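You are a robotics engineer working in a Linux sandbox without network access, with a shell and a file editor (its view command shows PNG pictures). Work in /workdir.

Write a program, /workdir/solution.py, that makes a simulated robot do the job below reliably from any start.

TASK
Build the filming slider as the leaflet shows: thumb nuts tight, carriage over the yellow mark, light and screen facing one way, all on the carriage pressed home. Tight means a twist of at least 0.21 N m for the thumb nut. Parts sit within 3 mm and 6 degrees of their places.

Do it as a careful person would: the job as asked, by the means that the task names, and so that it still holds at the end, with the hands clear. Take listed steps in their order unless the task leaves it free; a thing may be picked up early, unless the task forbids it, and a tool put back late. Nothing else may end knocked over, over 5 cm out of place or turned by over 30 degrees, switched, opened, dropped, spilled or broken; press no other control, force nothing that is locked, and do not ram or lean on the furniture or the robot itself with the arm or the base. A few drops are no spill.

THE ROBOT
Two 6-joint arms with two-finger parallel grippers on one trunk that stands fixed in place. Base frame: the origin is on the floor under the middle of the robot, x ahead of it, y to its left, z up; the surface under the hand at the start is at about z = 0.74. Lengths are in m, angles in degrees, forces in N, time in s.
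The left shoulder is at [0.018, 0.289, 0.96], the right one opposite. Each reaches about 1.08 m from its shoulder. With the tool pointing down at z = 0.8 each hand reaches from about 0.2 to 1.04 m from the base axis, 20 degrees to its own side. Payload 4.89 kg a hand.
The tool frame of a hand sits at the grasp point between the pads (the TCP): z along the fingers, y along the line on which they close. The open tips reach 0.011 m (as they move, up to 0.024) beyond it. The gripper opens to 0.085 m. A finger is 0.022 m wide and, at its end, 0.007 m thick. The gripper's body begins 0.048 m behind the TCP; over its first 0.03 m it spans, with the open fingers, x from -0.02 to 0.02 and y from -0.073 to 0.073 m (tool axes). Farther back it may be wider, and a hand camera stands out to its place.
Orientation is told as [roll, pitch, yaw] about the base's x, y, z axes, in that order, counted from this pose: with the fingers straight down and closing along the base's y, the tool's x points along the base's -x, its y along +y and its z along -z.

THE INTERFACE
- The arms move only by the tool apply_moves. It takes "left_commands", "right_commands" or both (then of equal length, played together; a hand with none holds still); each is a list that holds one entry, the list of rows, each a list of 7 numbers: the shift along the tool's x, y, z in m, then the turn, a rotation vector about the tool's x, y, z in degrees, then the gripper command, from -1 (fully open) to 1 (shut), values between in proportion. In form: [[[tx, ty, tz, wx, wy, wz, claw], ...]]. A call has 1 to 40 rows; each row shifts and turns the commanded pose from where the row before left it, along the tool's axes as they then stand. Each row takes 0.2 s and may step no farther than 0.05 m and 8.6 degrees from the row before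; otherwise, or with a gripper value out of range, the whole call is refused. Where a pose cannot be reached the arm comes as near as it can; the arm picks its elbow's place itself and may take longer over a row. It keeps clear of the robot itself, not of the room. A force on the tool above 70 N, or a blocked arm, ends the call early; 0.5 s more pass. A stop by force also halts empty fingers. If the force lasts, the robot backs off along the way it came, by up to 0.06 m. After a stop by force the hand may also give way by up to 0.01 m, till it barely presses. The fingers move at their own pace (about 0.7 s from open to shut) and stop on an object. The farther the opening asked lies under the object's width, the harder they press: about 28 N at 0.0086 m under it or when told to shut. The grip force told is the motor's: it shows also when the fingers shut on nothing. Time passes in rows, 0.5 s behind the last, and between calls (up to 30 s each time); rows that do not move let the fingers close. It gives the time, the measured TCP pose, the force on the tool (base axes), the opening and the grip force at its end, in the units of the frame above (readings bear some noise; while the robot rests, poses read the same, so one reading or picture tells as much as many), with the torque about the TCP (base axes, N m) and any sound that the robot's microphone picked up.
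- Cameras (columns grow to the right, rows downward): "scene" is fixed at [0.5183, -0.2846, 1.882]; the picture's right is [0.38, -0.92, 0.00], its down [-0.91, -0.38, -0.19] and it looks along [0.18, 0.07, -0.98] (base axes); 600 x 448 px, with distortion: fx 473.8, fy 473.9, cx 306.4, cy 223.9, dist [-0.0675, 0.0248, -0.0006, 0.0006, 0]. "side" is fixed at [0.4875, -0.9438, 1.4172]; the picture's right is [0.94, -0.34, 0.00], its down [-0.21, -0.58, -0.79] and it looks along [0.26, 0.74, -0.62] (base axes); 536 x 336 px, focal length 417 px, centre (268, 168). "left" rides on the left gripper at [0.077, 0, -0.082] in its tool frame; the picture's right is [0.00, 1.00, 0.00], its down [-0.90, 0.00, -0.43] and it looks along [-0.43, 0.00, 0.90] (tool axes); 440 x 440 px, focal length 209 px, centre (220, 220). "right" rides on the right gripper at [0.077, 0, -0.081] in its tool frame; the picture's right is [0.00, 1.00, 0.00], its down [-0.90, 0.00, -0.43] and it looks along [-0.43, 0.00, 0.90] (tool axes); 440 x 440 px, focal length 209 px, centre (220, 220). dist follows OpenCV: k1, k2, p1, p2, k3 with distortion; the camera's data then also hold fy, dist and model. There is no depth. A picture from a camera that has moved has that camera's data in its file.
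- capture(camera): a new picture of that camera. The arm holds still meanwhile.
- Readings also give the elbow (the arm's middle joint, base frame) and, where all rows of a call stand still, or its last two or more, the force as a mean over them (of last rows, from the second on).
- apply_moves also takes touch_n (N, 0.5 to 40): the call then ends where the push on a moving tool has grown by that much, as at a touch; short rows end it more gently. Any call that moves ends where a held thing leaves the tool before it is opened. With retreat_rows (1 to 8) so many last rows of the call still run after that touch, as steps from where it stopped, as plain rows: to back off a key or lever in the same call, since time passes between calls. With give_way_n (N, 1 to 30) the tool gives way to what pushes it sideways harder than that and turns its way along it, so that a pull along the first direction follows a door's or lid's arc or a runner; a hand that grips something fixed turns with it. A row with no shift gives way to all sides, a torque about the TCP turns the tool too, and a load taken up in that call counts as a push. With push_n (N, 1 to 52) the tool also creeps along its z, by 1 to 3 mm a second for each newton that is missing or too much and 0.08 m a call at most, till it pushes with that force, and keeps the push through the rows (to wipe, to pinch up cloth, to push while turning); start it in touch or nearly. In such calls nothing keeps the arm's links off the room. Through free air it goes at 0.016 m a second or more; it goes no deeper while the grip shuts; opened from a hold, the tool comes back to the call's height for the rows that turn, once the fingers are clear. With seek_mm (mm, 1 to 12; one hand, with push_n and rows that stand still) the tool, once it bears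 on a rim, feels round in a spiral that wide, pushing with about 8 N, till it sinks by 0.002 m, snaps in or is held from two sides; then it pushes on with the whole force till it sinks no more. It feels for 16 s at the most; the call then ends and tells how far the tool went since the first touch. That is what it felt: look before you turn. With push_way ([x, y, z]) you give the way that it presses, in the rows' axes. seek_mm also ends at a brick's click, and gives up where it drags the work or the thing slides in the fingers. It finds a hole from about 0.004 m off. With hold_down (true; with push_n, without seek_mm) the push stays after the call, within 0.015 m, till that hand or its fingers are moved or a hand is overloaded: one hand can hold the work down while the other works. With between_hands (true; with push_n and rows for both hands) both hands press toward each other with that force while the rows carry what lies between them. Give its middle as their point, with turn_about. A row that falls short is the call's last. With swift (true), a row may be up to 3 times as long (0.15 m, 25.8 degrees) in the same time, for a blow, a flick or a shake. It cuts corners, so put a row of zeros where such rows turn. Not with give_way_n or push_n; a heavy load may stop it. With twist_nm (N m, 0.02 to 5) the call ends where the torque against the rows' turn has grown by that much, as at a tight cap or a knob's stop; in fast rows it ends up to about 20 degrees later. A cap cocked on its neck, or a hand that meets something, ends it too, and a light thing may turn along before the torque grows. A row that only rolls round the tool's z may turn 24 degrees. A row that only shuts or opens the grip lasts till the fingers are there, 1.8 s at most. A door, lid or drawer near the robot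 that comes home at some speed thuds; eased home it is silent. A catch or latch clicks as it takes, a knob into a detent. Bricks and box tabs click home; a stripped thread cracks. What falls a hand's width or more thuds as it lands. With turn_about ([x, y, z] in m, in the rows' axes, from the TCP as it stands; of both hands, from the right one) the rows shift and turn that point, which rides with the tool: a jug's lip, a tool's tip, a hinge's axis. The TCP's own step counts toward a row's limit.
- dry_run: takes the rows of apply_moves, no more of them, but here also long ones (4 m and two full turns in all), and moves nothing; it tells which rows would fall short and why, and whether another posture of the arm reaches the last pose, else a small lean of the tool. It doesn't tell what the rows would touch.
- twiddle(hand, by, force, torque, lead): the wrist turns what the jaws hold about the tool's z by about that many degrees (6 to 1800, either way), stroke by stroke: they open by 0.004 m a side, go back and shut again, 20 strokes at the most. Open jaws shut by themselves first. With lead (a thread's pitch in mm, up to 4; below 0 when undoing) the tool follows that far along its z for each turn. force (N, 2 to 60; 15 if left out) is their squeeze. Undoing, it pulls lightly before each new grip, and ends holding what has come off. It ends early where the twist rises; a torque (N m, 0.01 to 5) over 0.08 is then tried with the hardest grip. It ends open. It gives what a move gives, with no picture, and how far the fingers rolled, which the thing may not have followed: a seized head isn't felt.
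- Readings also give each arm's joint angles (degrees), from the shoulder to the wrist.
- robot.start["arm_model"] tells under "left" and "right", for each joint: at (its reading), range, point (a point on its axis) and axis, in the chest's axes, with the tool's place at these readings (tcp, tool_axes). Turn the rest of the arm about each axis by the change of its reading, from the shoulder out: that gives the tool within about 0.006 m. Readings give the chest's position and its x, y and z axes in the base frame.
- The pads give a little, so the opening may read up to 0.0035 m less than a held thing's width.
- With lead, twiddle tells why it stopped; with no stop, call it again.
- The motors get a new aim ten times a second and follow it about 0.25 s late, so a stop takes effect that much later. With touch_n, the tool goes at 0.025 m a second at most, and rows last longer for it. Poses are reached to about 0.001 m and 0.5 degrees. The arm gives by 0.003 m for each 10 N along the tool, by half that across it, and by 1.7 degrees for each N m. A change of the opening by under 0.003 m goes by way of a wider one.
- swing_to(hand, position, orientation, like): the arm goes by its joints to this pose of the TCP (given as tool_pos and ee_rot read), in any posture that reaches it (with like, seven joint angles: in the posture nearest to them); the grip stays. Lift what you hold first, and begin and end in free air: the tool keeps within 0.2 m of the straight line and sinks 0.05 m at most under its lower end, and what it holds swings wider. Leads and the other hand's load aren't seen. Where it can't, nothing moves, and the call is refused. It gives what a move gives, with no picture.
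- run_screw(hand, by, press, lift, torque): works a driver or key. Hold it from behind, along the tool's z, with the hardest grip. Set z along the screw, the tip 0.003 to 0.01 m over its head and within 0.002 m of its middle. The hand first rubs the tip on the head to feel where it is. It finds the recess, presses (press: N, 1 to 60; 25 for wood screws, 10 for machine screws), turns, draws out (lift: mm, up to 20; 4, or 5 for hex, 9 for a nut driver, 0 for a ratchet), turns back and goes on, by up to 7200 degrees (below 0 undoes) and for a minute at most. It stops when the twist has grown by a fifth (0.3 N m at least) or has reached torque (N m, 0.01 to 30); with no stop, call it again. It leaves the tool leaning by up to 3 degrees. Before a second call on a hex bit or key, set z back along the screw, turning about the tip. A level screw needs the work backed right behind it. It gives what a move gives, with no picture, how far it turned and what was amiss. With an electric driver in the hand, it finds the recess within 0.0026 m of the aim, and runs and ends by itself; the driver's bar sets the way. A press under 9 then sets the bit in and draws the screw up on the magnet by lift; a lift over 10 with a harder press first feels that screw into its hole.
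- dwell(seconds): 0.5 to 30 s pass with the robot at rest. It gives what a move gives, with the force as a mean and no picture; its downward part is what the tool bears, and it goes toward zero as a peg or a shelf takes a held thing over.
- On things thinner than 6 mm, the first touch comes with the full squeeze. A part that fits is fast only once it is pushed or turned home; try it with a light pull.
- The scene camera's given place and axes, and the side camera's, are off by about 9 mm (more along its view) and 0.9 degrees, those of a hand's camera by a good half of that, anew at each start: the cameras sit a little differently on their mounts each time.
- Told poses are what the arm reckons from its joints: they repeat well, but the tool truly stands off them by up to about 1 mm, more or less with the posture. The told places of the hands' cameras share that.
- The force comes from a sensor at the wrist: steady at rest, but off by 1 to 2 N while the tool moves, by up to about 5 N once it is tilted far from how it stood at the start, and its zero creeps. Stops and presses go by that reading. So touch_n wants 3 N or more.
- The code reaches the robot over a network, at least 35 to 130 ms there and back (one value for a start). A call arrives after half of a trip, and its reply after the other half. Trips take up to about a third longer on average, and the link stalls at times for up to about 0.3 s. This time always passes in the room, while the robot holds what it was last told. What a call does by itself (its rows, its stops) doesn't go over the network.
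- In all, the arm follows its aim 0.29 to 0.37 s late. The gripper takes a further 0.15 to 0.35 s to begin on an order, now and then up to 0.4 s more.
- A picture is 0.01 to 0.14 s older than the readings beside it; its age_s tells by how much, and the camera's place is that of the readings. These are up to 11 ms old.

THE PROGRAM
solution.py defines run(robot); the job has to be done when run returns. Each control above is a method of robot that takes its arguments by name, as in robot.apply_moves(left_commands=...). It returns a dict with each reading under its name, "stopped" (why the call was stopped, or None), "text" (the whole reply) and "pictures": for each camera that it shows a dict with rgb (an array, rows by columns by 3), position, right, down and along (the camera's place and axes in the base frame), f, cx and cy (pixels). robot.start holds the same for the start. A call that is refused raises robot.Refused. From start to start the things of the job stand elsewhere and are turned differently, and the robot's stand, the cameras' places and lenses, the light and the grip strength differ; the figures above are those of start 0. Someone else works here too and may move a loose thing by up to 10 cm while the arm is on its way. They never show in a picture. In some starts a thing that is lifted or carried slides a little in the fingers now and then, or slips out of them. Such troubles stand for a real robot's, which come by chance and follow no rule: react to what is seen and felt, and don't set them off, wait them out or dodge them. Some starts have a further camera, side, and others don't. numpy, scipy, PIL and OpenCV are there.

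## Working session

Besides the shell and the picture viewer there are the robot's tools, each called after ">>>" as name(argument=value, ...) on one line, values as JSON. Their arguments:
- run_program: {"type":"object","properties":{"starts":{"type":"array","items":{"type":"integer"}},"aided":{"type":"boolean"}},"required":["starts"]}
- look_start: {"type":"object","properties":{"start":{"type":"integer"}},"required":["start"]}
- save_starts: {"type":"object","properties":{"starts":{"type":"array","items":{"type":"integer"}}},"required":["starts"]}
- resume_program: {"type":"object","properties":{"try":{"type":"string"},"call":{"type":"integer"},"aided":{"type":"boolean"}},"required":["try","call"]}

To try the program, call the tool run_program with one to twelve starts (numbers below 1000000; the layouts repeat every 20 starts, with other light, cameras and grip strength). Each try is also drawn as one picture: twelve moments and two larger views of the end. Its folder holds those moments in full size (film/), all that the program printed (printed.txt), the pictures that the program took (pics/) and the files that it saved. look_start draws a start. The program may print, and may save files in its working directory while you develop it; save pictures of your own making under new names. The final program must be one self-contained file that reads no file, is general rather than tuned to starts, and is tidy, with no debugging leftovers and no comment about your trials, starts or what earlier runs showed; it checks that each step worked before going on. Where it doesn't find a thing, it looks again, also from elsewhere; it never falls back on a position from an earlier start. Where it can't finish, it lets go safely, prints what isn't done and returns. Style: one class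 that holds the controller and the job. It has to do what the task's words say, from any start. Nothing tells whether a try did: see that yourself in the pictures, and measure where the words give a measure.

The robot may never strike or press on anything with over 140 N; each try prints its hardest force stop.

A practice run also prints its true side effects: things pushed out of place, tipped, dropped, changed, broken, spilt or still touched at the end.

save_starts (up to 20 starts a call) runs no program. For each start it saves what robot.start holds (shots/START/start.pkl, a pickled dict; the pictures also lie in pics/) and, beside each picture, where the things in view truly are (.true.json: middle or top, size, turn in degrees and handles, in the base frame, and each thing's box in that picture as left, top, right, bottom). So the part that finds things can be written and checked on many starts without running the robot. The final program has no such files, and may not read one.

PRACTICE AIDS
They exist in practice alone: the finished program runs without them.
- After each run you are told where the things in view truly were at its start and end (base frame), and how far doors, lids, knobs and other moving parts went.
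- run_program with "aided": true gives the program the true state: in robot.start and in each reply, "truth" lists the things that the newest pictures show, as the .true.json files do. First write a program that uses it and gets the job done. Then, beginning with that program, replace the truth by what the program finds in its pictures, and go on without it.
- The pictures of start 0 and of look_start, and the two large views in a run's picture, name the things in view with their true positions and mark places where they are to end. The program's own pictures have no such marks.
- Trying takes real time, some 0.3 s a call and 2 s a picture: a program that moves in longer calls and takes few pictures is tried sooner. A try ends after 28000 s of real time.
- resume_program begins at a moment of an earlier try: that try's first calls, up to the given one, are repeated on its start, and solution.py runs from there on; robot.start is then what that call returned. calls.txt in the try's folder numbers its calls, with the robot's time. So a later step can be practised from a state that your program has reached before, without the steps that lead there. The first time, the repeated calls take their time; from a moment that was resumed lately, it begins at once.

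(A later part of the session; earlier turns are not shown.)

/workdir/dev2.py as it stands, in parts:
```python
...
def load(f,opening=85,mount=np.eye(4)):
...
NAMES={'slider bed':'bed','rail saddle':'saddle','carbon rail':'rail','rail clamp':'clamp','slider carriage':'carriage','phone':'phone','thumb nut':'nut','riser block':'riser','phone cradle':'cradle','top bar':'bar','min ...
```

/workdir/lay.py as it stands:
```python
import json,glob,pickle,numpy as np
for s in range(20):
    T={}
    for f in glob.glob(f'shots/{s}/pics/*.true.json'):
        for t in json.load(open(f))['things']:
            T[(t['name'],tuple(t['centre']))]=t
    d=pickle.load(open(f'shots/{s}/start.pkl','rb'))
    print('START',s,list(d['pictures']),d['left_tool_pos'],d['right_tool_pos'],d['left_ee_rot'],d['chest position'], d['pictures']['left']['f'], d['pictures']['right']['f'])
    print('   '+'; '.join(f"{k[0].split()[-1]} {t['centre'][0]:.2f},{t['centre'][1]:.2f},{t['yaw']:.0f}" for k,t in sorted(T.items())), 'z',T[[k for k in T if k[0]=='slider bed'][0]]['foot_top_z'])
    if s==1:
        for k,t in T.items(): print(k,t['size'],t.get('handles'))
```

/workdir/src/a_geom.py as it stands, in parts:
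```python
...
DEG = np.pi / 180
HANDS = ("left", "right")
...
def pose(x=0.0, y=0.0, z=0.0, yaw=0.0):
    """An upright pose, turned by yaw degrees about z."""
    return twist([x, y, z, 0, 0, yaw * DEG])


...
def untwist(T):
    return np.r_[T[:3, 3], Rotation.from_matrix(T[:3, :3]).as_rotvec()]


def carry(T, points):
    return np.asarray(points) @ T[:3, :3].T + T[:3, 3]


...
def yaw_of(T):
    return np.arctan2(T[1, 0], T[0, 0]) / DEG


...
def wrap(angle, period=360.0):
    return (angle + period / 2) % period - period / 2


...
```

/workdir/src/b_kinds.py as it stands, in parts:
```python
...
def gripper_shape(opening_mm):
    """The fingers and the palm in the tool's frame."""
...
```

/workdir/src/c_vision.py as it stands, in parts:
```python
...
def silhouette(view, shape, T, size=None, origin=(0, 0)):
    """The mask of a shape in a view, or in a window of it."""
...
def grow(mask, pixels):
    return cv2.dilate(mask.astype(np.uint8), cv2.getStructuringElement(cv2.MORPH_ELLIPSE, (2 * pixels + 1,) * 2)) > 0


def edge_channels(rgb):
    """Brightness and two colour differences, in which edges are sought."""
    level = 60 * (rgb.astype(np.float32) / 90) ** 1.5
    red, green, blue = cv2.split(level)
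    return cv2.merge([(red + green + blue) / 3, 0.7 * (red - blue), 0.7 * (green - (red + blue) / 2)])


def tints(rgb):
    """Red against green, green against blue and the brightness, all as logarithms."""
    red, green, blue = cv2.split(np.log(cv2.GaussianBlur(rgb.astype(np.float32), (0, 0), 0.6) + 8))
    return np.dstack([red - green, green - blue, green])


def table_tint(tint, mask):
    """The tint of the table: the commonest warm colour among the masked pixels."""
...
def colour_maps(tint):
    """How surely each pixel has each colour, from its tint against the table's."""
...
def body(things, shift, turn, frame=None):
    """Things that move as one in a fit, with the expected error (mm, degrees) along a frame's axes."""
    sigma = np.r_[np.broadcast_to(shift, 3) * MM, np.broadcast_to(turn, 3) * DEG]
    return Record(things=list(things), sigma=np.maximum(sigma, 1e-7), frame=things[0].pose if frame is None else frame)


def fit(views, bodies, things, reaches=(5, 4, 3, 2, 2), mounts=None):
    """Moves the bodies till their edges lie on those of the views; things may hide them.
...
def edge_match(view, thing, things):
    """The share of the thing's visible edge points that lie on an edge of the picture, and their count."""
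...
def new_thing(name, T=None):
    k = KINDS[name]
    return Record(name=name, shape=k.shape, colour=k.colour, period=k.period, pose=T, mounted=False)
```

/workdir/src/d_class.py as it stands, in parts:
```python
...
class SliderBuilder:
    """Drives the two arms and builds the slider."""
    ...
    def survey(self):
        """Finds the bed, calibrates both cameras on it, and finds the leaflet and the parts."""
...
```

```bash
cd /workdir && cat src/d_class.py src/z_dev1.py; cat dev2.py
```

```text
# ------------------------------------------------------------------------------------ the job

SIDE = {"left": 1, "right": -1}
FULL_OPENING = 0.085
KIT = ("rail", "rail", "cradle", "phone", "carriage", "bar", "saddle", "saddle", "clamp", "clamp", "riser",
       "windscreen", "light", "microphone", "nut", "nut")


class Trouble(Exception):
    """A step did not work."""


class SliderBuilder:
    """Drives the two arms and builds the slider."""

    def __init__(self, robot):
        self.robot = robot
        self.state = robot.start
        self.arms = {hand: self.measure_arm(robot.start, hand) for hand in HANDS}
        self.claw = {hand: -1.0 for hand in HANDS}
        self.mounts = {hand: np.eye(4) for hand in HANDS}
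        self.tint = {hand: None for hand in HANDS}
        self.held = {hand: None for hand in HANDS}
        self.table = 0.74
        self.things = []
        self.bed = None

    # ---- readings and plain moves

    def act(self, control, **arguments):
        """Uses one of the robot's controls and lets held things follow their hands."""
        self.state = getattr(self.robot, control)(**arguments)
        for hand, held in self.held.items():
            if held:
                held.thing.pose = self.tool(hand) @ held.seat
        return self.state

    def tool(self, hand):
        T = np.eye(4)
        T[:3, :3] = Rotation.from_euler("xyz", self.state[hand + "_ee_rot"], degrees=True).as_matrix() * (-1, 1, -1)
        T[:3, 3] = self.state[hand + "_tool_pos"]
        return T

    def opening(self, hand):
        return float(np.clip(self.state[hand + "_grip_width"], 0, FULL_OPENING))

    def rows(self, hand, poses, step):
        """Rows that lead from the present pose through the given ones."""
        rows, here = [], self.tool(hand)
        for goal in poses:
            turn = untwist(inv(here) @ goal)[3:]
            shift = goal[:3, 3] - here[:3, 3]
            count = int(max(1, np.ceil(norm(shift) / step), np.ceil(norm(turn) / (8.5 * DEG))))
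            for k in range(count):
                axes = here[:3, :3] @ twist(np.r_[0, 0, 0, turn * k / count])[:3, :3]
                rows.append([*map(float, np.r_[shift @ axes, turn / DEG] / count), self.claw[hand]])
            here = goal
        return rows

    def still(self, hand, count):
        return [[0.0] * 6 + [self.claw[hand]]] * count

    def play(self, hand, rows, **options):
        """Runs rows and tells why they were stopped, if they were."""
        for first in range(0, len(rows), 40):
            if self.act("apply_moves", **{hand + "_commands": [rows[first:first + 40]]}, **options)["stopped"]:
                break
        return self.state["stopped"]

    def move(self, hand, *poses, step=0.03, rest=0, **options):
        return self.play(hand, self.rows(hand, poses, step) + self.still(hand, rest), **options)

    def set_opening(self, hand, opening):
        self.claw[hand] = float(np.clip(1 - 2 * opening / FULL_OPENING, -1, 1))

    def grip(self, hand, opening):
        """Brings the fingers to an opening, or as far as they get."""
        self.set_opening(hand, opening)
        self.play(hand, self.still(hand, 2))

    # ---- reach and room

    @staticmethod
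    def measure_arm(start, hand):
        """The shoulder's place and the links' lengths, from the arm's model."""
        model = start["arm_model"][hand]
        base, _, _, elbow, wrist, hinge, flange = np.array(model["point"])
        across = np.array(model["axis"][1])
        centre = flange + np.dot(hinge - flange, model["axis"][6]) * np.array(model["axis"][6])

        def length(link):
            return norm(link - across * (link @ across))

        return Record(shoulder=base + start["chest position"], upper=length(elbow - base), fore=length(wrist - elbow),
                      offset=abs((hinge - base) @ across), wrist=norm(centre - hinge),
                      hand=norm(centre - model["tcp"]))

    def posture(self, hand, T):
        """For a tool pose: the reach left, the last joint's angle, and points along wrist and forearm."""
        arm = self.arms[hand]
        centre = T[:3, 3] - arm.hand * T[:3, 2]
        out = centre - arm.shoulder
        heading = np.arctan2(out[1], out[0]) + SIDE[hand] * np.arcsin(min(arm.offset / norm(out[:2]), 1))
        across = np.array([-np.sin(heading), np.cos(heading), 0])
        ahead = np.cross(T[:3, 2], across)
        ahead /= norm(ahead)
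        hinge = centre - arm.wrist * ahead
        wrist = hinge + SIDE[hand] * arm.offset * across
        span = norm(wrist - arm.shoulder)
        along = (wrist - arm.shoulder) / span
        part = (span ** 2 + arm.upper ** 2 - arm.fore ** 2) / (2 * span)
        elbow = arm.shoulder + part * along + np.sqrt(max(arm.upper ** 2 - part ** 2, 0)) * np.cross(along, across)
        roll = np.arccos(np.clip(-T[:3, 0] @ ahead, -1, 1)) / DEG
        links = np.vstack([np.linspace(centre, hinge, 3), np.linspace(hinge, wrist, 3), np.linspace(wrist, elbow, 7)])
        return Record(spare=arm.upper + arm.fore - span, roll=roll, links=links, heading=heading / DEG)

    def reaches(self, hand, T, spare=0.008):
        posture = self.posture(hand, T)
        return posture.spare > spare and posture.roll < 155

    def drawn_in(self, hand, T):
        """T, brought toward the shoulder till the arm reaches it."""
        inward = (self.arms[hand].shoulder - T[:3, 3])[:2]
        for _ in range(80):
            if self.posture(hand, T).spare > 0.008:
                break
            T = shifted(T, *(0.005 * inward / norm(inward)))
        return T

    def clear(self, hand, T, opening, margin, skip=(), load=None):
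        """Whether hand, wrist and load keep the margin from all known things but those to skip."""
        links = self.posture(hand, T).links
        bodies = [(gripper_shape(2 * int(np.ceil(opening / 0.002))), T), (HAND_BODY, T)]
        if load:
            bodies.append((load.thing.shape, T @ load.seat))
        for thing in self.things:
            if any(thing is other for other in skip) or (load and thing is load.thing):
                continue
            room = margin + (0.008 if thing.name in ("leaflet", "prop") else 0)
            if any(touching(shape, at, thing.shape, thing.pose, room) for shape, at in bodies):
                return False
            local = carry(inv(thing.pose), links)
            if norm(local - np.clip(local, thing.shape.low, thing.shape.high), axis=1).min() < 0.062 + room:
                return False
        return True

    def crossing(self, hand, start, goal):
        """Poses between two, turning the wrist the way that its joint allows."""
        ends = []
        for T in (start, goal):
            yaw, lean = hand_angles(T)
            heading = self.posture(hand, T).heading
            ends.append(np.r_[T[:3, 3], heading + wrap(yaw - heading), lean])
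        change = ends[1] - ends[0]
        count = int(np.ceil(max(norm(change[:3]) / 0.02, norm(change[3:]) / 4.1, 0.1)))
        return [hand_pose(q[:3], *q[3:]) for q in np.linspace(*ends, count + 1)]

    def route(self, hand, goal):
        """Three clear legs to the goal: up, across and down."""
        start, load = self.tool(hand), self.held[hand]
        opening = max(self.opening(hand), FULL_OPENING * (1 - self.claw[hand]) / 2)
        lowest = max(start[2, 3], goal[2, 3])
        for margin in (0.022, 0.008):
            for height in lowest + np.arange(0, 0.32, 0.02):
                up, over = (self.drawn_in(hand, shifted(T, z=height - T[2, 3])) for T in (start, goal))
                legs = [self.crossing(hand, *ends) for ends in ((start, up), (up, over), (over, goal))]
                if all(self.clear(hand, T, opening, room, load=load)
                       for leg, room in zip((legs[1], legs[0][2:], legs[2][:-1]), (margin, 0, 0)) for T in leg):
                    return legs
        raise Trouble("no clear way for the %s hand" % hand)

    def travel(self, hand, goal):
        """Takes a hand through free air to a pose, with the other one out of its way."""
        other = HANDS[hand == "left"]
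        if norm(self.tool(other)[:3, 3] - self.home(other)[:3, 3]) > 0.03:
            self.fly(other, self.home(other))
        self.fly(hand, goal)

    def home(self, hand):
        return hand_pose([0.42, 0.66 * SIDE[hand], self.table + 0.3])

    def fly(self, hand, goal):
        poses = []
        for leg in self.route(hand, goal):
            if norm(untwist(inv(leg[0]) @ leg[-1])) > 0.002:
                poses += leg[2:-1:2] + [leg[-1]] * 2
        stop = self.move(hand, *poses, goal, step=0.045)
        if stop:
            raise Trouble("the %s arm was stopped on its way: %s" % (hand, stop))
        error = untwist(inv(self.tool(hand)) @ goal)
        if norm(error[:3]) > 0.01 or norm(error[3:]) > 3 * DEG:
            raise Trouble("the %s arm did not get there" % hand)

    # ---- looking

    def look(self, hand):
        """A picture from a hand's camera, with all that is needed to measure in it."""
        picture = self.robot.capture(camera=hand)["pictures"][hand]
        told = np.eye(4)
        told[:3, :3] = Rotation.from_matrix(np.array([picture[k] for k in ("right", "down", "along")]).T).as_matrix()
        told[:3, 3] = picture["position"]
        rgb = np.asarray(picture["rgb"])
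        view = Record(hand=hand, told=told, camera=told @ self.mounts[hand], rgb=rgb, channels=edge_channels(rgb),
                      f=picture["f"], centre=np.array([picture["cx"], picture["cy"]]) - 0.5,
                      tool=self.tool(hand), gripper=gripper_shape(round(self.opening(hand) / MM)))
        view.open = ~grow(silhouette(view, view.gripper, view.tool), 6)
        tint = tints(rgb)
        table = table_tint(tint, view.open)
        if table is not None:
            self.tint[hand] = table
        if self.tint[hand] is None:
            raise Trouble("the %s camera does not show the table" % hand)
        view.colours = colour_maps(tint - self.tint[hand])
        return view

    def viewpoint(self, hand, target, distance, yaw, lean=0):
        """A pose that the hand can take to see a point from about that distance and side."""
        for further in (0, 0.04, 0.08, 0.14):
            for turn, more in ((0, 0), (0, 12), (0, 24), (0.5, 12), (0.5, 24), (1, 24), (1, 36), (1, 48)):
                heading = self.posture(hand, hand_pose(target)).heading
                T = hand_pose([0, 0, 0], yaw + turn * wrap(heading - yaw), lean + more)
                T = shifted(T, *(target - carry(T, np.array([0.077, 0, -0.082]) + (distance + further) * SIGHT)))
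                if self.reaches(hand, T) and self.clear(hand, T, FULL_OPENING, 0.022):
                    return T
        raise Trouble("the %s hand cannot look there" % hand)

    def look_at(self, hand, target, distance, yaw, lean=0):
        self.set_opening(hand, FULL_OPENING)
        self.travel(hand, self.viewpoint(hand, np.asarray(target), distance, yaw, lean))
        return self.look(hand)

    def rating(self, views, thing):
        """How well the views that show the thing's place bear it out."""
        total = weight = 0
        for view in views:
            colour, share = colour_match(view, thing, self.things)
            if share > 0.4:
                total += share * max(colour, 0) * edge_match(view, thing, self.things)[0]
                weight += share
        return total / (weight + 0.3)

    def settle(self, views, thing, reaches=(5, 4, 3, 2, 2)):
        """Fits a thing that lies on a level surface."""
        frame = pose(*thing.pose[:3, 3])
        fit(views, [body([thing], (5, 5, 0), (0, 0, 6 if thing.period else 0), frame)], self.things, reaches)

    def recognise(self, views, thing, rests=None):
        """Looks for a thing anywhere in the views, puts it at its best pose and gives its rating."""
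        rests = rests or [pose(z=self.table + HOLDER_HEIGHT.get(thing.name, 0))]
        others = [other for other in self.things if other is not thing]
        found = [pair for view in views for rest in rests for pair in candidates(view, thing, rest, others)]
        best, tried = (0.0, thing.pose), []
        for _, T in sorted(found, key=lambda pair: -pair[0]):
            apart = [untwist(inv(earlier) @ T) for earlier in tried]
            if len(tried) >= 8 or any(norm(d[:3]) < 0.006 and norm(d[3:]) < 10 * DEG for d in apart):
                continue
            tried.append(T)
            for flip in (0, 180) if thing.period == 360 else (0,):
                middle = pose(*carry(T, thing.shape.middle))
                thing.pose = middle @ pose(yaw=flip) @ inv(middle) @ T
                self.settle(views, thing)
                best = max(best, (self.rating(views, thing), thing.pose), key=lambda pair: pair[0])
        thing.pose = best[1]
        return best[0]

    def survey(self):
        """Finds the bed, calibrates both cameras on it, and finds the leaflet and the parts."""
        views = []
        for hand in HANDS:
            self.fly(hand, hand_pose([0.62, 0.24 * SIDE[hand] - 0.07, self.table + 0.33]))
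        views += [self.look(hand) for hand in HANDS]
        self.bed = new_thing("bed")
        ratings = [(self.recognise([view], self.bed), self.bed.pose) for view in views]
        score, self.bed.pose = max(ratings, key=lambda pair: pair[0])
        print("bed", [r[0] for r in ratings], self.bed.pose[:3, 3], yaw_of(self.bed.pose))
        if yaw_of(self.bed.pose) > 0:
            self.bed.pose = self.bed.pose @ pose(yaw=180)
        self.things.append(self.bed)
        middle = self.bed.pose[:3, 3]
        for hand in HANDS:
            s = SIDE[hand]
            end = carry(self.bed.pose, [-0.13 * s, 0, 0.012])
            for target, distance, yaw, lean in ((middle + (-0.08, 0.33 * s, 0), 0.33, 40 * s, 0),
                                                (middle + (0.14, 0.3 * s, 0), 0.37, -20 * s, 0),
                                                (middle + (0.1, 0.05 * s, 0), 0.42, -10 * s, 12),
                                                (end, 0.25, -90 * s, 0), (end, 0.24, 0, 20), (end, 0.22, 90 * s, 0)):
                views.append(self.look_at(hand, target, distance, yaw, lean))
        self.views = views


def run(robot):
    import pickle
    b=SliderBuilder(robot)
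    try: b.survey()
    finally:
        pickle.dump((b.bed.pose,[dict(hand=v.hand,told=v.told,rgb=v.rgb,tool=v.tool,f=v.f,centre=v.centre) for v in b.views]),open('survey.pkl','wb'))
import json,glob,sys,pickle,time
for _f in ('a_geom','b_kinds','c_vision'): exec(compile(open(f'/workdir/src/{_f}.py').read(),_f,'exec'))
from PIL import Image
TM=np.eye(4);TM[:3,:3]=np.array([[0,1,0],[-.9025,0,-.4307],[-.4307,0,.9025]]).T;TM[:3,3]=[.0768,0,-.0815]
def load(f,opening=85,mount=np.eye(4)):
    j=json.load(open(f[:-4]+'.json'))
    C=np.eye(4); M=np.array([j['right'],j['down'],j['along']]).T
    U,_,V=np.linalg.svd(M); C[:3,:3]=U@V; C[:3,3]=j['position']
    rgb=np.array(Image.open(f).convert('RGB'))
    v=Record(name=f.split('/')[-1][:-4],hand='left' if 'left' in f else 'right',told=C,camera=C@mount,rgb=rgb,channels=edge_channels(rgb),f=j['f'],centre=np.array([j['cx'],j['cy']])-0.5,tool=C@inv(TM),gripper=gripper_shape(opening))
    v.open=~grow(silhouette(v,v.gripper,v.tool),6)
    t=tints(rgb);v.colours=colour_maps(t-table_tint(t,v.open))
    return v
def overlay(v,things,allthings=None,half=None,centre=None,N=600):
    pts=[visible_edges(v,t,allthings or things)[1] for t in things]
    p=np.vstack(pts)
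    if centre is None: centre=(pts[0].min(0)+pts[0].max(0))/2 if len(pts[0]) else np.array([220,220])
    if half is None: half=(pts[0].max(0)-pts[0].min(0)).max()/2+12 if len(pts[0]) else 100
    z=N/(2*half)
    M=np.array([[z,0,N/2-z*centre[0]],[0,z,N/2-z*centre[1]]])
    im=cv2.warpAffine((255*(v.rgb/255.)**0.65).astype(np.uint8),M,(N,N),flags=cv2.INTER_CUBIC)
    for k,pp in enumerate(pts):
      for q in pp@M[:,:2].T+M[:,2]: cv2.circle(im,(int(q[0]*16),int(q[1]*16)),14,[(0,255,0),(255,0,255),(0,255,255)][k%3],-1,cv2.LINE_AA,4)
    cv2.putText(im,getattr(v,'name',''),(3,14),0,0.5,(255,255,0))
    return im
def sheet(ims,out,cols=3):
    while len(ims)%cols: ims.append(np.zeros_like(ims[0]))
    Image.fromarray(np.vstack([np.hstack(ims[i:i+cols]) for i in range(0,len(ims),cols)])).save(out)
NAMES={'slider bed':'bed','rail saddle':'saddle','carbon rail':'rail','rail clamp':'clamp','slider carriage':'carriage','phone':'phone','thumb nut':'nut','riser block':'riser','phone cradle':'cradle','top bar':'bar','mini light panel':'light','microphone':'microphone'}
```

```bash
cd /workdir && ls runs/006_start0 runs/006_start0/pics | head -60; cat runs/006_start0/printed.txt; ls shots/0 shots/0/pics; cat shots/0/pics/*scene*.true.json | head -c 3000; cat mont.py
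```

```text
runs/006_start0:
calls.txt
film
film.png
pics
printed.txt
solution.py
survey.pkl

runs/006_start0/pics:
000_left.json
000_left.png
000_right.json
000_right.png
000_scene.json
000_scene.png
000_side.json
000_side.png
003_left.json
003_left.png
005_right.json
005_right.png
009_left.json
009_left.png
012_left.json
012_left.png
014_left.json
014_left.png
017_left.json
017_left.png
019_left.json
019_left.png
022_left.json
022_left.png
026_right.json
026_right.png
029_right.json
029_right.png
031_right.json
031_right.png
034_right.json
034_right.png
036_right.json
036_right.png
039_right.json
039_right.png
bed [0.5547905365785821, 0.5770418942706818] [ 0.8033251  -0.11916705  0.74      ] 85.14143280100527
shots/0:
pics
start.pkl

shots/0/pics:
000_left.json
000_left.png
000_left.true.json
000_right.json
000_right.png
000_right.true.json
000_scene.json
000_scene.png
000_scene.true.json
000_side.json
000_side.png
000_side.true.json
{"time_s": 0.0, "things": [{"name": "slider bed", "centre": [0.796, -0.123, 0.77], "size": [0.356, 0.11, 0.061], "yaw": -95.0, "tilt": 0, "foot_top_z": [0.74, 0.801], "box": [223, 145, 369, 246]}, {"name": "rail saddle", "centre": [0.949, 0.248, 0.75], "size": [0.03, 0.09, 0.02], "yaw": 88.0, "tilt": 0, "foot_top_z": [0.74, 0.76], "box": [175, 73, 203, 110]}, {"name": "carbon rail", "centre": [0.62, -0.104, 0.751], "size": [0.338, 0.015, 0.015], "yaw": -95.0, "tilt": 9, "foot_top_z": [0.743, 0.76], "box": [199, 223, 324, 291]}, {"name": "rail clamp", "centre": [0.648, -0.318, 0.746], "size": [0.03, 0.09, 0.012], "yaw": 86.0, "tilt": 0, "foot_top_z": [0.74, 0.752], "box": [333, 259, 361, 298]}, {"name": "rail saddle", "centre": [0.836, 0.281, 0.75], "size": [0.03, 0.09, 0.02], "yaw": 8.0, "tilt": 0, "foot_top_z": [0.74, 0.76], "box": [140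, 114, 179, 135]}, {"name": "carbon rail", "centre": [0.659, -0.107, 0.751], "size": [0.338, 0.015, 0.015], "yaw": -95.0, "tilt": 9, "foot_top_z": [0.743, 0.76], "box": [207, 209, 331, 276]}, {"name": "rail clamp", "centre": [0.732, -0.401, 0.746], "size": [0.03, 0.09, 0.012], "yaw": -22.0, "tilt": 0, "foot_top_z": [0.74, 0.752], "box": [373, 242, 410, 277]}, {"name": "slider carriage", "centre": [0.78, 0.137, 0.755], "size": [0.096, 0.092, 0.03], "yaw": 91.0, "tilt": 0, "foot_top_z": [0.74, 0.77], "box": [175, 139, 224, 186]}, {"name": "phone", "centre": [0.87, -0.414, 0.779], "size": [0.147, 0.008, 0.071], "yaw": -108.0, "tilt": 0, "foot_top_z": [0.744, 0.815], "box": [392, 184, 446, 231]}, {"name": "thumb nut", "centre": [0.676, 0.143, 0.748], "size": [0.028, 0.028, 0.017], "yaw": 92.0, "tilt": 0, "foot_top_z": [0.74, 0.757], "box": [174, 193, 187, 204]}, {"name": "thumb nut", "centre": [0.629, -0.412, 0.748], "size": [0.028, 0.028, 0.017], "yaw": 180.0, "tilt": 0, "foot_top_z": [0.74, 0.757], "box": [375, 295, 387, 308]}, {"name": "riser block", "centre": [0.718, 0.232, 0.758], "size": [0.05, 0.036, 0.036], "yaw": 63.0, "tilt": 0, "foot_top_z": [0.74, 0.776], "box": [143, 158, 168, 183]}, {"name": "phone cradle", "centre": [0.835, -0.578, 0.791], "size": [0.176, 0.036, 0.102], "yaw": 11.0, "tilt": 0, "foot_top_z": [0.74, 0.842], "box": [464, 205, 495, 284]}, {"name": "top bar", "centre": [0.898, -0.139, 0.751], "size": [0.18, 0.024, 0.023], "yaw": -88.0, "tilt": 0, "foot_top_z": [0.74, 0.763], "box": [283, 145, 352, 177]}, {"name": "mini light panel", "centre": [0.927, 0.075, 0.766], "size": [0.056, 0.026, 0.053], "yaw": 105.0, "tilt": 0, "foot_top_z": [0.74, 0.793], "box": [231, 109, 256, 128]}, {"name": "microphone", "centre": [0.924, 0.372, 0.768], "size": [0.028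, 0.028, 0.056], "yaw": -68.0, "tilt": 0, "foot_top_z": [0.74, 0.796], "box": [135, 72, 151, 91]}]}import sys
from PIL import Image, ImageDraw
def mont(files,out,cols=3,scale=1.0,crop=None):
    ims=[Image.open(f).convert('RGB') for f in files]
    if crop: ims=[i.crop(crop) for i in ims]
    ims=[i.resize((int(i.width*scale),int(i.height*scale)),Image.BICUBIC) for i in ims]
    w=max(i.width for i in ims);h=max(i.height for i in ims)
    W=Image.new('RGB',(w*cols,h*((len(ims)+cols-1)//cols)))
    for k,i in enumerate(ims):
        ImageDraw.Draw(i).text((3,3),files[k].split('/')[-1][:-4],fill=(0,255,0))
        W.paste(i,((k%cols)*w,(k//cols)*h))
    W.save(out)
if __name__=='__main__':
    crop=None
    a=sys.argv[1:]
    if a[0].startswith('c='): crop=tuple(map(int,a[0][2:].split(',')));a=a[1:]
    mont(a[3:],a[0],int(a[1]),float(a[2]),crop)
```

View /workdir/start0/pics/000_side.png

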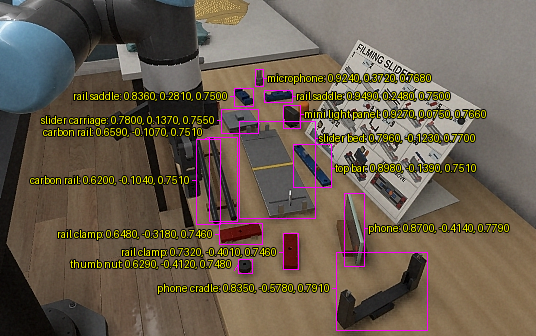

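```bash
cd /workdir && python3 mont.py v/s0.png 5 0.75 $(ls runs/006_start0/pics/0*_{left,right}.png | grep -v 000_ | sort) && python3 lay.py 2>/dev/null | head -60
```

```text
START 0 ['scene', 'right', 'left', 'side'] [0.5468, 0.1243, 1.048] [0.5412, -0.4247, 1.0224] [0.0, 0.0, 0.0] [0.0, -0.0001, 0.96] 209.1 209.1
   rail 0.62,-0.10,-95; rail 0.66,-0.11,-95; microphone 0.92,0.37,-68; panel 0.93,0.07,105; phone 0.87,-0.41,-108; cradle 0.83,-0.58,11; clamp 0.65,-0.32,86; clamp 0.73,-0.40,-22; saddle 0.84,0.28,8; saddle 0.95,0.25,88; block 0.72,0.23,63; bed 0.80,-0.12,-95; carriage 0.78,0.14,91; nut 0.63,-0.41,180; nut 0.68,0.14,92; bar 0.90,-0.14,-88 z [0.74, 0.801]
START 1 ['scene', 'right', 'left', 'side'] [0.6696, 0.1973, 0.9935] [0.6972, -0.2805, 1.0182] [0.0, 0.0, 0.0] [-0.0002, -0.0001, 0.9598] 209.1 209.1
   rail 0.58,-0.02,-85; rail 0.62,-0.02,-85; microphone 0.97,0.27,-58; panel 0.59,0.26,41; phone 0.82,-0.33,-92; cradle 0.74,-0.34,-85; clamp 0.59,-0.35,-138; clamp 0.89,-0.21,170; saddle 0.69,0.39,-20; saddle 0.77,0.21,-98; block 0.56,0.37,113; bed 0.75,-0.03,-86; carriage 0.79,0.46,5; nut 0.59,-0.44,66; nut 0.92,0.28,-128; bar 0.89,0.04,82 z [0.74, 0.801]
('slider bed', (0.749, -0.029, 0.77)) [0.356, 0.11, 0.061] None
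('rail saddle', (0.685, 0.394, 0.75)) [0.03, 0.09, 0.02] None
('carbon rail', (0.577, -0.023, 0.751)) [0.338, 0.015, 0.015] None
('rail clamp', (0.593, -0.35, 0.746)) [0.03, 0.09, 0.012] None
('rail saddle', (0.774, 0.209, 0.75)) [0.03, 0.09, 0.02] None
('carbon rail', (0.617, -0.02, 0.751)) [0.338, 0.015, 0.015] None
('rail clamp', (0.887, -0.211, 0.746)) [0.03, 0.09, 0.012] None
('slider carriage', (0.793, 0.462, 0.755)) [0.096, 0.092, 0.03] None
('phone', (0.821, -0.328, 0.779)) [0.147, 0.008, 0.071] None
('thumb nut', (0.917, 0.275, 0.748)) [0.028, 0.028, 0.017] None
('thumb nut', (0.59, -0.439, 0.748)) [0.028, 0.028, 0.017] None
('riser block', (0.56, 0.366, 0.758)) [0.05, 0.036, 0.036] None
('phone cradle', (0.74, -0.345, 0.791)) [0.176, 0.036, 0.102] None
('top bar', (0.892, 0.04, 0.751)) [0.18, 0.024, 0.023] None
('mini light panel', (0.588, 0.255, 0.766)) [0.056, 0.026, 0.053] None
('microphone', (0.975, 0.272, 0.768)) [0.028, 0.028, 0.056] None
START 2 ['scene', 'right', 'left', 'side'] [0.557, 0.0628, 1.0741] [0.4982, -0.5748, 1.0446] [0.0, 0.0, -0.1] [0.0, -0.0001, 0.9602] 209.1 209.1
   rail 0.41,-0.21,-82; rail 0.45,-0.20,-82; microphone 0.71,0.09,129; panel 0.72,-0.02,3; phone 0.70,-0.48,-72; cradle 0.53,-0.63,-166; clamp 0.46,-0.48,72; clamp 0.56,-0.44,169; saddle 0.50,0.28,161; saddle 0.52,0.15,-69; block 0.47,0.04,61; bed 0.59,-0.15,-89; carriage 0.88,0.08,-86; nut 0.61,-0.52,108; nut 0.74,0.18,11; bar 0.72,-0.19,92 z [0.74, 0.801]
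START 3 ['scene', 'right', 'left', 'side'] [0.5481, 0.1185, 1.0791] [0.6768, -0.3826, 1.0262] [0.0, 0.0, 0.0] [0.0, -0.0001, 0.96] 209.1 209.1
   rail 0.44,-0.06,-90; rail 0.48,-0.06,-90; microphone 0.39,0.28,-109; panel 0.49,0.20,-177; phone 0.70,-0.40,-99; cradle 0.59,-0.37,-86; clamp 0.38,-0.14,-178; clamp 0.49,-0.34,-78; saddle 0.78,0.29,149; saddle 0.81,0.17,46; block 0.70,0.23,171; bed 0.59,-0.02,85; carriage 0.49,0.32,131; nut 0.42,0.17,-54; nut 0.48,-0.46,-111; bar 0.72,-0.01,100 z [0.74, 0.801]
START 4 ['scene', 'right', 'left', 'side'] [0.5873, 0.1346, 1.0724] [0.639, -0.3094, 1.0297] [0.0, 0.0, 0.0] [-0.0001, 0.0001, 0.96] 209.1 209.1
   rail 0.48,0.01,-82; rail 0.53,0.02,-82; microphone 0.73,0.23,141; panel 0.71,0.31,-36; phone 0.76,-0.34,-67; cradle 0.61,-0.51,-21; clamp 0.48,-0.19,-77; clamp 0.59,-0.40,93; saddle 0.49,0.24,-65; saddle 0.49,0.51,-100; block 0.84,0.24,99; bed 0.64,-0.01,-89; carriage 0.60,0.30,-95; nut 0.43,0.40,-139; nut 0.60,-0.28,163; bar 0.77,0.04,-87 z [0.74, 0.801]
START 5 ['scene', 'right', 'left', 'side'] [0.6408, 0.0862, 0.9945] [0.5071, -0.4593, 1.0474] [0.0, 0.0, 0.0] [0.0, 0.0002, 0.9598] 209.1 209.1
   rail 0.52,-0.15,-93; rail 0.56,-0.15,-93; microphone 0.67,0.35,-30; panel 0.77,0.02,-127; phone 0.73,-0.47,-92; cradle 0.57,-0.54,-94; clamp 0.51,-0.38,-105; clamp 0.84,-0.40,-142; saddle 0.52,0.37,69; saddle 0.53,0.09,-14; block 0.49,0.18,-14; bed 0.66,-0.17,-93; carriage 0.65,0.14,-14; nut 0.63,-0.61,-118; nut 0.76,0.11,139; bar 0.77,-0.20,-93 z [0.74, 0.801]
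START 6 ['scene', 'right', 'left', 'side'] [0.5516, 0.1016, 1.0467] [0.5023, -0.2485, 1.0874] [-0.1, 0.0, 0.0] [-0.0, 0.0001, 0.9601] 209.1 209.1
   rail 0.47,-0.07,-95; rail 0.51,-0.07,-95; microphone 0.58,0.39,-7; panel 0.77,0.14,-10; phone 0.76,-0.31,-68; cradle 0.67,-0.41,-101; clamp 0.50,-0.30,124; clamp 0.52,-0.41,157; saddle 0.52,0.17,84; saddle 0.56,0.27,-5; block 0.49,0.33,-117; bed 0.62,-0.06,-91; carriage 0.70,0.23,-174; nut 0.54,-0.54,154; nut 0.69,0.33,-147; bar 0.76,-0.06,-115 z [0.74, 0.801]
START 7 ['scene', 'right', 'left', 'side'] [0.5382, 0.1566, 1.0474] [0.6037, -0.3526, 0.9818] [0.0, 0.0, 0.0] [0.0, 0.0001, 0.9599] 209.1 209.1
   rail 0.55,-0.06,-87; rail 0.59,-0.06,-87; microphone 0.90,0.19,-57; panel 0.85,0.31,-161; phone 0.82,-0.37,-111; cradle 0.72,-0.41,-101; clamp 0.49,-0.26,-12; clamp 0.61,-0.30,-83; saddle 0.51,0.33,102; saddle 0.56,0.15,95; block 0.53,0.24,10; bed 0.70,-0.08,-87; carriage 0.69,0.26,-92; nut 0.58,-0.37,-91; nut 0.68,0.37,-49; bar 0.82,-0.12,75 z [0.74, 0.801]
START 8 ['scene', 'right', 'left', 'side'] [0.5825, 0.1408, 1.0716] [0.585, -0.4364, 1.0146] [0.1, -0.2, 0.1] [0.0004, 0.0, 0.9601] 209.1 209.1
   rail 0.45,-0.03,-94; rail 0.49,-0.03,-94; microphone 0.69,0.20,177; panel 0.76,0.03,82; phone 0.76,-0.34,-113; cradle 0.58,-0.35,-86; clamp 0.48,-0.33,-60; clamp 0.66,-0.37,21; saddle 0.50,0.38,176; saddle 0.51,0.24,-80; block 0.79,0.44,64; bed 0.62,-0.04,-91; carriage 0.60,0.43,78; nut 0.44,0.32,-38; nut 0.50,-0.46,145; bar 0.73,-0.14,-99 z [0.74, 0.801]
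START 9 ['scene', 'right', 'left', 'side'] [0.6524, 0.1939, 0.9828] [0.6013, -0.29, 1.0631] [0.0, 0.0, 0.0] [-0.0, 0.0002, 0.9601] 209.1 209.1
   rail 0.57,-0.02,-91; rail 0.61,-0.02,-91; microphone 0.76,0.27,-55; panel 0.84,0.10,168; phone 0.79,-0.34,-89; cradle 0.69,-0.37,-78; clamp 0.52,-0.38,25; clamp 0.54,-0.27,173; saddle 0.55,0.24,119; saddle 0.66,0.21,171; block 0.59,0.34,161; bed 0.72,-0.05,-90; carriage 0.64,0.47,-126; nut 0.53,0.35,-8; nut 0.59,-0.41,121; bar 0.80,-0.12,-89 z [0.74, 0.801]
START 10 ['scene', 'right', 'left', 'side'] [0.5316, 0.1774, 1.056] [0.6959, -0.3854, 1.0624] [0.0, 0.0, 0.0] [-0.0001, -0.0, 0.96] 209.1 209.1
   rail 0.44,-0.08,-86; rail 0.48,-0.07,-86; microphone 0.48,0.36,43; panel 0.46,0.17,-115; phone 0.71,-0.32,-52; cradle 0.59,-0.33,-98; clamp 0.38,-0.18,-176; clamp 0.41,-0.36,17; saddle 0.44,0.26,65; saddle 0.61,0.40,62; block 0.40,0.45,93; bed 0.61,-0.01,-84; carriage 0.63,0.28,105; nut 0.39,0.34,-154; nut 0.52,-0.30,-139; bar 0.72,0.00,-84 z [0.74, 0.801]
START 11 ['scene', 'right', 'left', 'side'] [0.6652, 0.1377, 1.0147] [0.5176, -0.3055, 1.0642] [0.0, 0.0, 0.0] [-0.0001, -0.0001, 0.9599] 209.1 209.1
   rail 0.66,-0.09,-81; rail 0.70,-0.08,-81; microphone 0.92,0.29,-99; panel 1.01,0.33,139; phone 0.82,-0.33,-130; cradle 0.91,-0.50,-141; clamp 0.67,-0.36,-94; clamp 0.69,-0.29,-96; saddle 0.62,0.13,-81; saddle 0.71,0.17,-173; block 0.83,0.20,-160; bed 0.81,-0.04,-91; carriage 0.73,0.40,-154; nut 0.61,-0.43,-63; nut 0.61,0.29,100; bar 0.94,-0.02,-82 z [0.74, 0.801]
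START 12 ['scene', 'right', 'left', 'side'] [0.5249, 0.1968, 1.0886] [0.6035, -0.3323, 1.0415] [0.0, -0.1, -0.1] [0.0002, -0.0, 0.9599] 209.1 209.1
   rail 0.50,0.00,-87; rail 0.54,0.01,-87; microphone 0.81,0.17,-85; panel 0.80,0.23,-23; phone 0.82,-0.27,-120; cradle 0.76,-0.49,-87; clamp 0.60,-0.30,-117; clamp 0.69,-0.27,168; saddle 0.70,0.48,54; saddle 0.88,0.39,161; block 0.59,0.44,65; bed 0.68,-0.01,-89; carriage 0.68,0.25,153; nut 0.51,0.37,175; nut 0.57,-0.43,92; bar 0.82,-0.01,-98 z [0.74, 0.801]
START 13 ['scene', 'right', 'left', 'side'] [0.6462, 0.0279, 0.988] [0.4268, -0.4336, 1.0437] [0.0, 0.0, -0.1] [-0.0001, 0.0001, 0.96] 209.1 209.1
   rail 0.48,-0.14,-91; rail 0.52,-0.14,-91; microphone 0.48,0.21,174; panel 0.76,-0.02,-77; phone 0.69,-0.45,-92; cradle 0.62,-0.47,-90; clamp 0.52,-0.45,-2; clamp 0.53,-0.58,107; saddle 0.49,0.10,-96; saddle 0.60,0.14,62; block 0.70,0.12,-33; bed 0.63,-0.18,-95; carriage 0.63,0.33,44; nut 0.46,-0.36,-29; nut 0.71,0.23,95; bar 0.77,-0.22,98 z [0.74, 0.801]
START 14 ['scene', 'right', 'left', 'side'] [0.5509, 0.1061, 1.0729] [0.5468, -0.4495, 1.0694] [0.0, 0.0, 0.1] [-0.0, -0.0, 0.9601] 209.1 209.1
   rail 0.47,-0.13,-97; rail 0.51,-0.14,-97; microphone 0.64,0.32,56; panel 0.76,0.26,-64; phone 0.73,-0.46,-77; cradle 0.57,-0.52,-175; clamp 0.45,-0.54,178; clamp 0.50,-0.37,91; saddle 0.55,0.20,102; saddle 0.55,0.07,-98; block 0.65,0.14,-38; bed 0.65,-0.15,-88; carriage 0.82,0.15,-8; nut 0.45,0.26,103; nut 0.68,-0.62,162; bar 0.78,-0.20,-90 z [0.74, 0.801]
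START 15 ['scene', 'right', 'left', 'side'] [0.5965, 0.1112, 1.0565] [0.5806, -0.4263, 1.036] [0.0, 0.0, 0.0] [0.0001, 0.0001, 0.9601] 209.1 209.1
   rail 0.58,-0.09,-87; rail 0.62,-0.08,-87; microphone 0.95,0.09,-153; panel 0.86,0.13,-153; phone 0.86,-0.40,-122; cradle 0.71,-0.48,-128; clamp 0.58,-0.35,-73; clamp 0.61,-0.49,177; saddle 0.65,0.39,80; saddle 0.66,0.24,128; block 0.92,0.29,-156; bed 0.74,-0.11,-90; carriage 0.74,0.14,-94; nut 0.55,-0.52,137; nut 0.86,0.37,-140; bar 0.87,-0.05,-102 z [0.74, 0.801]
START 16 ['scene', 'right', 'left', 'side'] [0.5583, 0.0468, 1.06] [0.5752, -0.3431, 1.0007] [0.0, 0.0, 0.0] [0.0, -0.0001, 0.96] 209.1 209.1
   rail 0.44,-0.11,-93; rail 0.48,-0.11,-93; microphone 0.61,0.34,-158; panel 0.87,0.19,136; phone 0.72,-0.35,-76; cradle 0.61,-0.43,96; clamp 0.43,-0.54,132; clamp 0.45,-0.37,-131; saddle 0.47,0.41,162; saddle 0.49,0.22,-85; block 0.71,0.00,27; bed 0.58,-0.05,-92; carriage 0.62,0.22,-107; nut 0.38,-0.24,-149; nut 0.40,0.24,-102; bar 0.70,-0.17,81 z [0.74, 0.801]
START 17 ['scene', 'right', 'left', 'side'] [0.6413, 0.0878, 0.9893] [0.5928, -0.3274, 1.057] [0.0, 0.0, 0.0] [-0.0, 0.0002, 0.9599] 209.1 209.1
   rail 0.59,-0.09,-89; rail 0.63,-0.09,-89; microphone 0.56,0.35,37; panel 0.83,0.09,-81; phone 0.89,-0.41,-115; cradle 0.74,-0.43,-72; clamp 0.59,-0.34,-105; clamp 0.60,-0.59,-151; saddle 0.72,0.33,-155; saddle 0.83,0.22,167; block 0.57,0.17,168; bed 0.73,-0.09,-91; carriage 0.70,0.16,-88; nut 0.63,-0.45,-97; nut 0.94,0.27,100; bar 0.85,-0.18,83 z [0.74, 0.801]
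START 18 ['scene', 'right', 'left', 'side'] [0.5609, 0.0084, 1.0596] [0.5033, -0.5458, 1.0673] [0.0, 0.0, 0.0] [-0.0001, -0.0002, 0.9602] 209.1 209.1
   rail 0.52,-0.10,-85; rail 0.56,-0.10,-85; microphone 0.85,-0.19,-106; panel 0.81,-0.06,-7; phone 0.83,-0.48,-66; cradle 0.74,-0.48,95; clamp 0.55,-0.36,94; clamp 0.62,-0.64,135; saddle 0.54,0.16,-101; saddle 0.62,0.28,143; block 0.93,0.21,-87; bed 0.71,-0.17,-90; carriage 0.67,0.13,-90; nut 0.50,0.23,-31; nut 0.54,-0.48,93; bar 0.80,-0.23,-91 z [0.74, 0.801]
START 19 ['scene', 'right', 'left', 'side'] [0.552, 0.0966, 1.0679] [0.5647, -0.433, 0.9861] [0.0, 0.0, 0.0] [0.0, 0.0, 0.96] 209.1 209.1
   rail 0.45,-0.05,-99; rail 0.49,-0.06,-99; microphone 0.72,0.11,-93; panel 0.76,0.20,-120; phone 0.70,-0.34,-71; cradle 0.57,-0.47,-70; clamp 0.38,-0.20,176; clamp 0.48,-0.34,-105; saddle 0.51,0.18,67; saddle 0.66,0.23,169; block 0.53,0.25,2; bed 0.60,-0.05,-90; carriage 0.45,0.40,-55; nut 0.58,-0.31,-157; nut 0.60,0.36,-152; bar 0.71,-0.10,95 z [0.74, 0.801]
```

View /workdir/v/s0.png

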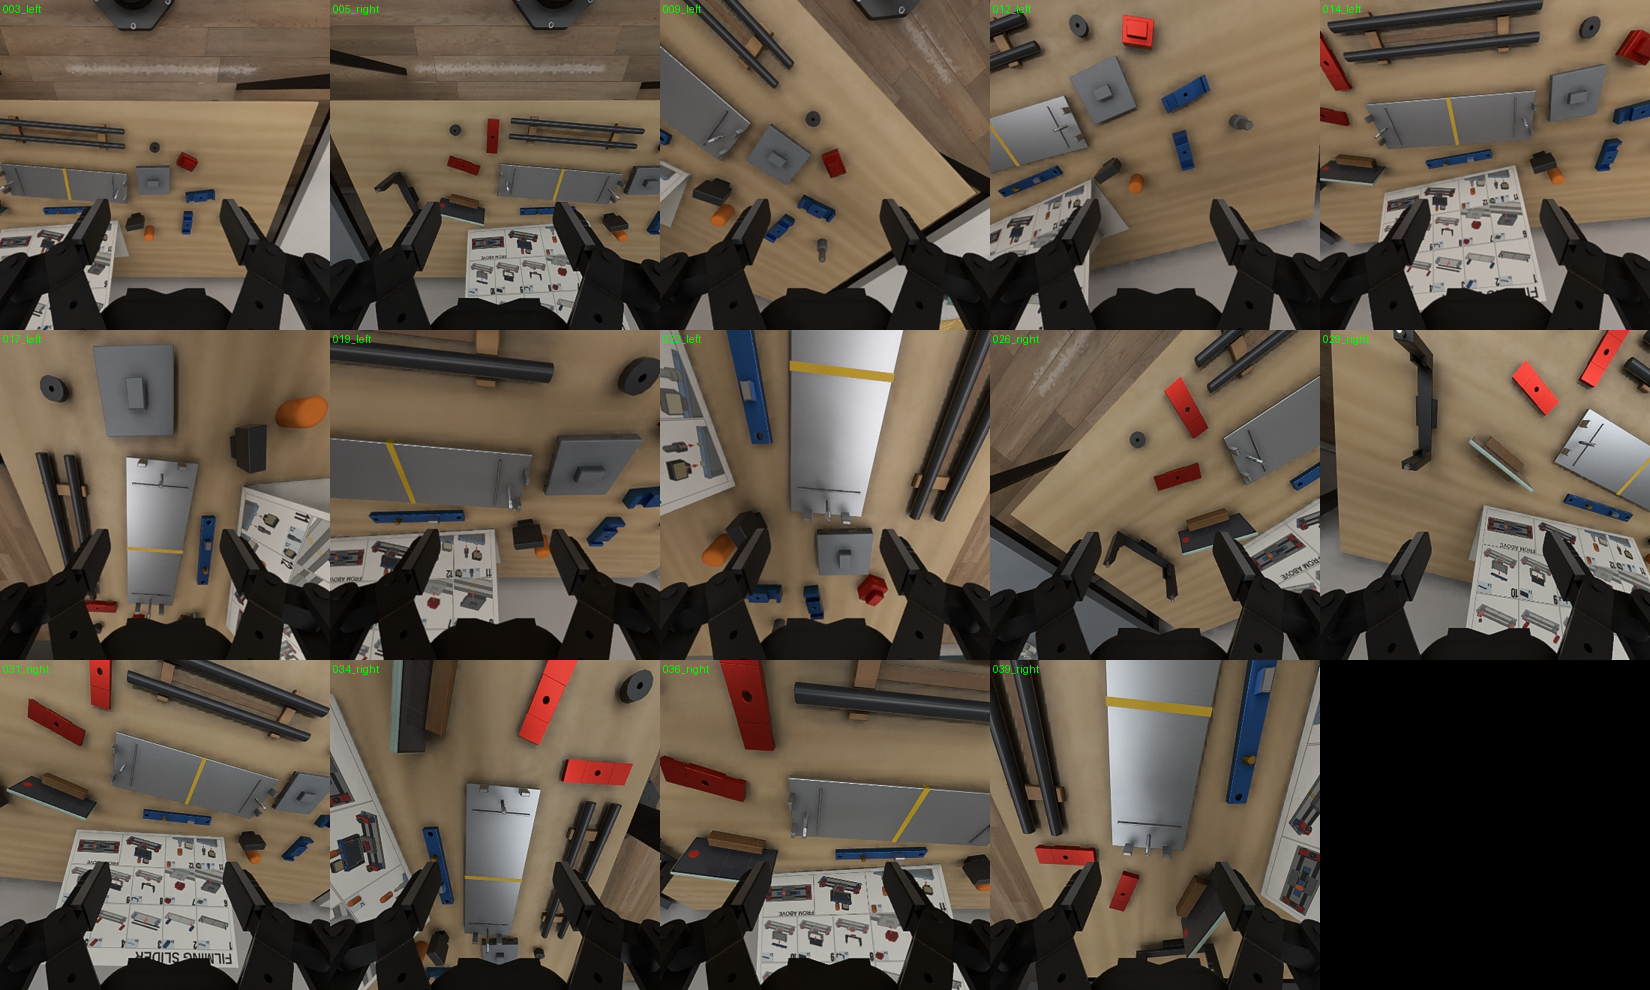

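```bash
cd /workdir && cat > dev3.py <<'EOF'
import json,glob,sys,pickle,time
exec(open('/workdir/dev2.py').read())
for _f in ('d_class',): exec(compile(open(f'/workdir/src/{_f}.py').read(),_f,'exec'))
class Fake:
    def __init__(s,n): s.start=pickle.load(open(f'/workdir/shots/{n%20}/start.pkl','rb'))
def truth(n):
    T={}
    for f in glob.glob(f'/workdir/shots/{n%20}/pics/*.true.json'):
        for t in json.load(open(f))['things']: T[(t['name'],tuple(t['centre']))]=t
    return list(T.values())
def mkview(b,d,opening=85):
    v=Record(**d); v.camera=v.told@b.mounts[v.hand]; v.channels=edge_channels(v.rgb); v.gripper=gripper_shape(opening)
    v.open=~grow(silhouette(v,v.gripper,v.tool),6)
    t=tints(v.rgb); tt=table_tint(t,v.open)
    if tt is not None: b.tint[v.hand]=tt
    v.colours=colour_maps(t-b.tint[v.hand]); return v
def offline(n,run='006'):
    b=SliderBuilder(Fake(n))
    bed,ds=pickle.load(open(f'/workdir/runs/{run}_start{n}/survey.pkl','rb'))
    b.bed=new_thing('bed',bed); b.things=[b.bed]
    return b,[mkview(b,d) for d in ds]
def report(b,n):
    tr=truth(n); out=[]
    for t in b.things:
        c=[x for x in tr if NAMES.get(x['name'])==t.name]
        m=carry(t.pose,t.shape.middle)
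        if not c: out.append('%s %s %.0f'%(t.name,np.round(m,3),yaw_of(t.pose))); continue
        x=min(c,key=lambda x:norm(m[:2]-x['centre'][:2]))
        out.append('%s %s y%.1f r%.2f'%(t.name,np.round((m-x['centre'])*1000,1),wrap(yaw_of(t.pose)-x['yaw'],t.period or 1) if t.period else 0,getattr(t,'score',0)))
    print('\n'.join(out))
EOF
cat > t3.py <<'EOF'
exec(open('dev3.py').read())
np.set_printoptions(suppress=True,precision=2,linewidth=150)
for n in map(int,sys.argv[1:]):
    b,views=offline(n)
    t0=time.time()
    far=[v for k,v in enumerate(views) if k<2 or (k-2)%6<3]
    # each camera first
    fit(far,[body([b.bed],(8,8,0),(0,0,2))],b.things,(8,6,5,4,3),b.mounts)
    print(n,'far',[round(edge_match(v,b.bed,b.things)[0],2) for v in views])
    fit(views,[body([b.bed],(8,8,0),(0,0,2))],b.things,(6,5,4,3,2,2),b.mounts)
    print(n,'all',[round(edge_match(v,b.bed,b.things)[0],2) for v in views],time.time()-t0)
    for h in HANDS: u=untwist(b.mounts[h]); print(h,u[:3]*1000,u[3:]/DEG)
    print(b.bed.pose[:3,3]*1000); report(b,n)
EOF
python3 t3.py 0 2 3 11 16 18
```

```text
0 far [0.8, 0.89, 0.72, 0.78, 0.78, 0.43, 0.46, 0.46, 0.77, 0.9, 0.9, 0.43, 0.37, 0.46]
0 all [0.87, 0.9, 0.69, 0.93, 0.89, 0.54, 0.75, 0.6, 0.89, 0.92, 0.9, 0.9, 0.84, 0.84] 0.7661776542663574
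left [-0.03 -0.89 -6.58] [ 0.09  0.28 -0.08]
right [-1.66 -4.42 -2.44] [-0.02 -0.06  0.03]
[ 796.96 -122.27  742.66]
bed [1.  0.7 4.6] y-0.2 r0.00
2 far [0.92, 0.95, 0.78, 0.95, 0.89, 0.41, 0.36, 0.44, 0.8, 0.91, 0.89, 0.33, 0.31, 0.43]
2 all [0.92, 0.94, 0.78, 0.92, 0.9, 0.89, 0.86, 0.84, 0.81, 0.91, 0.9, 0.89, 0.92, 0.84] 0.7125186920166016
left [-1.98 -0.74  5.74] [0.69 0.31 0.17]
right [-0.68 -3.33  5.89] [0.04 0.55 0.21]
[ 586.45 -146.89  739.55]
bed [ 0.4 -0.9  1.5] y-0.4 r0.00
3 far [0.91, 0.83, 0.67, 0.83, 0.78, 0.37, 0.29, 0.33, 0.75, 0.88, 0.77, 0.75, 0.43, 0.36]
3 all [0.91, 0.89, 0.68, 0.86, 0.81, 0.78, 0.74, 0.81, 0.78, 0.88, 0.88, 0.88, 0.74, 0.86] 0.7104079723358154
left [ -0.14   2.82 -14.85] [-0.13  0.46  0.11]
right [ 1.01 -1.15  4.4 ] [-0.27  0.08 -0.13]
[594.64 -16.52 741.46]
bed [-0.4 -0.5  3.4] y-0.0 r0.00
11 far [0.91, 0.74, 0.83, 0.94, 0.93, 0.63, 0.68, 0.3, 0.59, 0.9, 0.84, 0.34, 0.45, 0.35]
11 all [0.91, 0.86, 0.89, 0.94, 0.92, 0.91, 0.92, 0.65, 0.79, 0.9, 0.87, 0.85, 0.83, 0.89] 0.844738245010376
left [-1.01 -3.7  -4.63] [ 0.02  0.   -0.05]
right [-5.16 -3.1  -7.04] [-0.35  0.54 -0.12]
[812.93 -39.37 740.05]
bed [-0.1 -0.4  1.9] y0.0 r0.00
16 far [0.33, 0.92, 0.27, 0.38, 0.35, 0.4, 0.4, 0.3, 0.57, 0.92, 0.88, 0.24, 0.4, 0.32]
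16 all [0.34, 0.92, 0.29, 0.39, 0.36, 0.53, 0.36, 0.33, 0.53, 0.92, 0.89, 0.48, 0.79, 0.45] 0.7381167411804199
left [ 2.19  0.01 -1.81] [-0.43 -0.06  0.42]
right [ 1.59  0.23 -2.83] [-0.49  0.17  0.04]
[583.13 -50.52 738.61]
bed [-1.9 -1.5  0.5] y-0.1 r0.00
18 far [0.55, 0.89, 0.62, 0.67, 0.52, 0.37, 0.37, 0.4, 0.5, 0.94, 0.85, 0.36, 0.58, 0.43]
18 all [0.75, 0.91, 0.69, 0.85, 0.75, 0.76, 0.69, 0.86, 0.81, 0.91, 0.89, 0.78, 0.9, 0.63] 0.7487039566040039
left [-4.29  1.01  0.45] [ 0.1  -0.31  0.16]
right [ 1.08 -0.38  8.21] [-0.27 -0.02 -0.15]
[ 708.79 -168.55  739.76]
bed [ 0.8 -0.5  1.7] y0.5 r0.00
```

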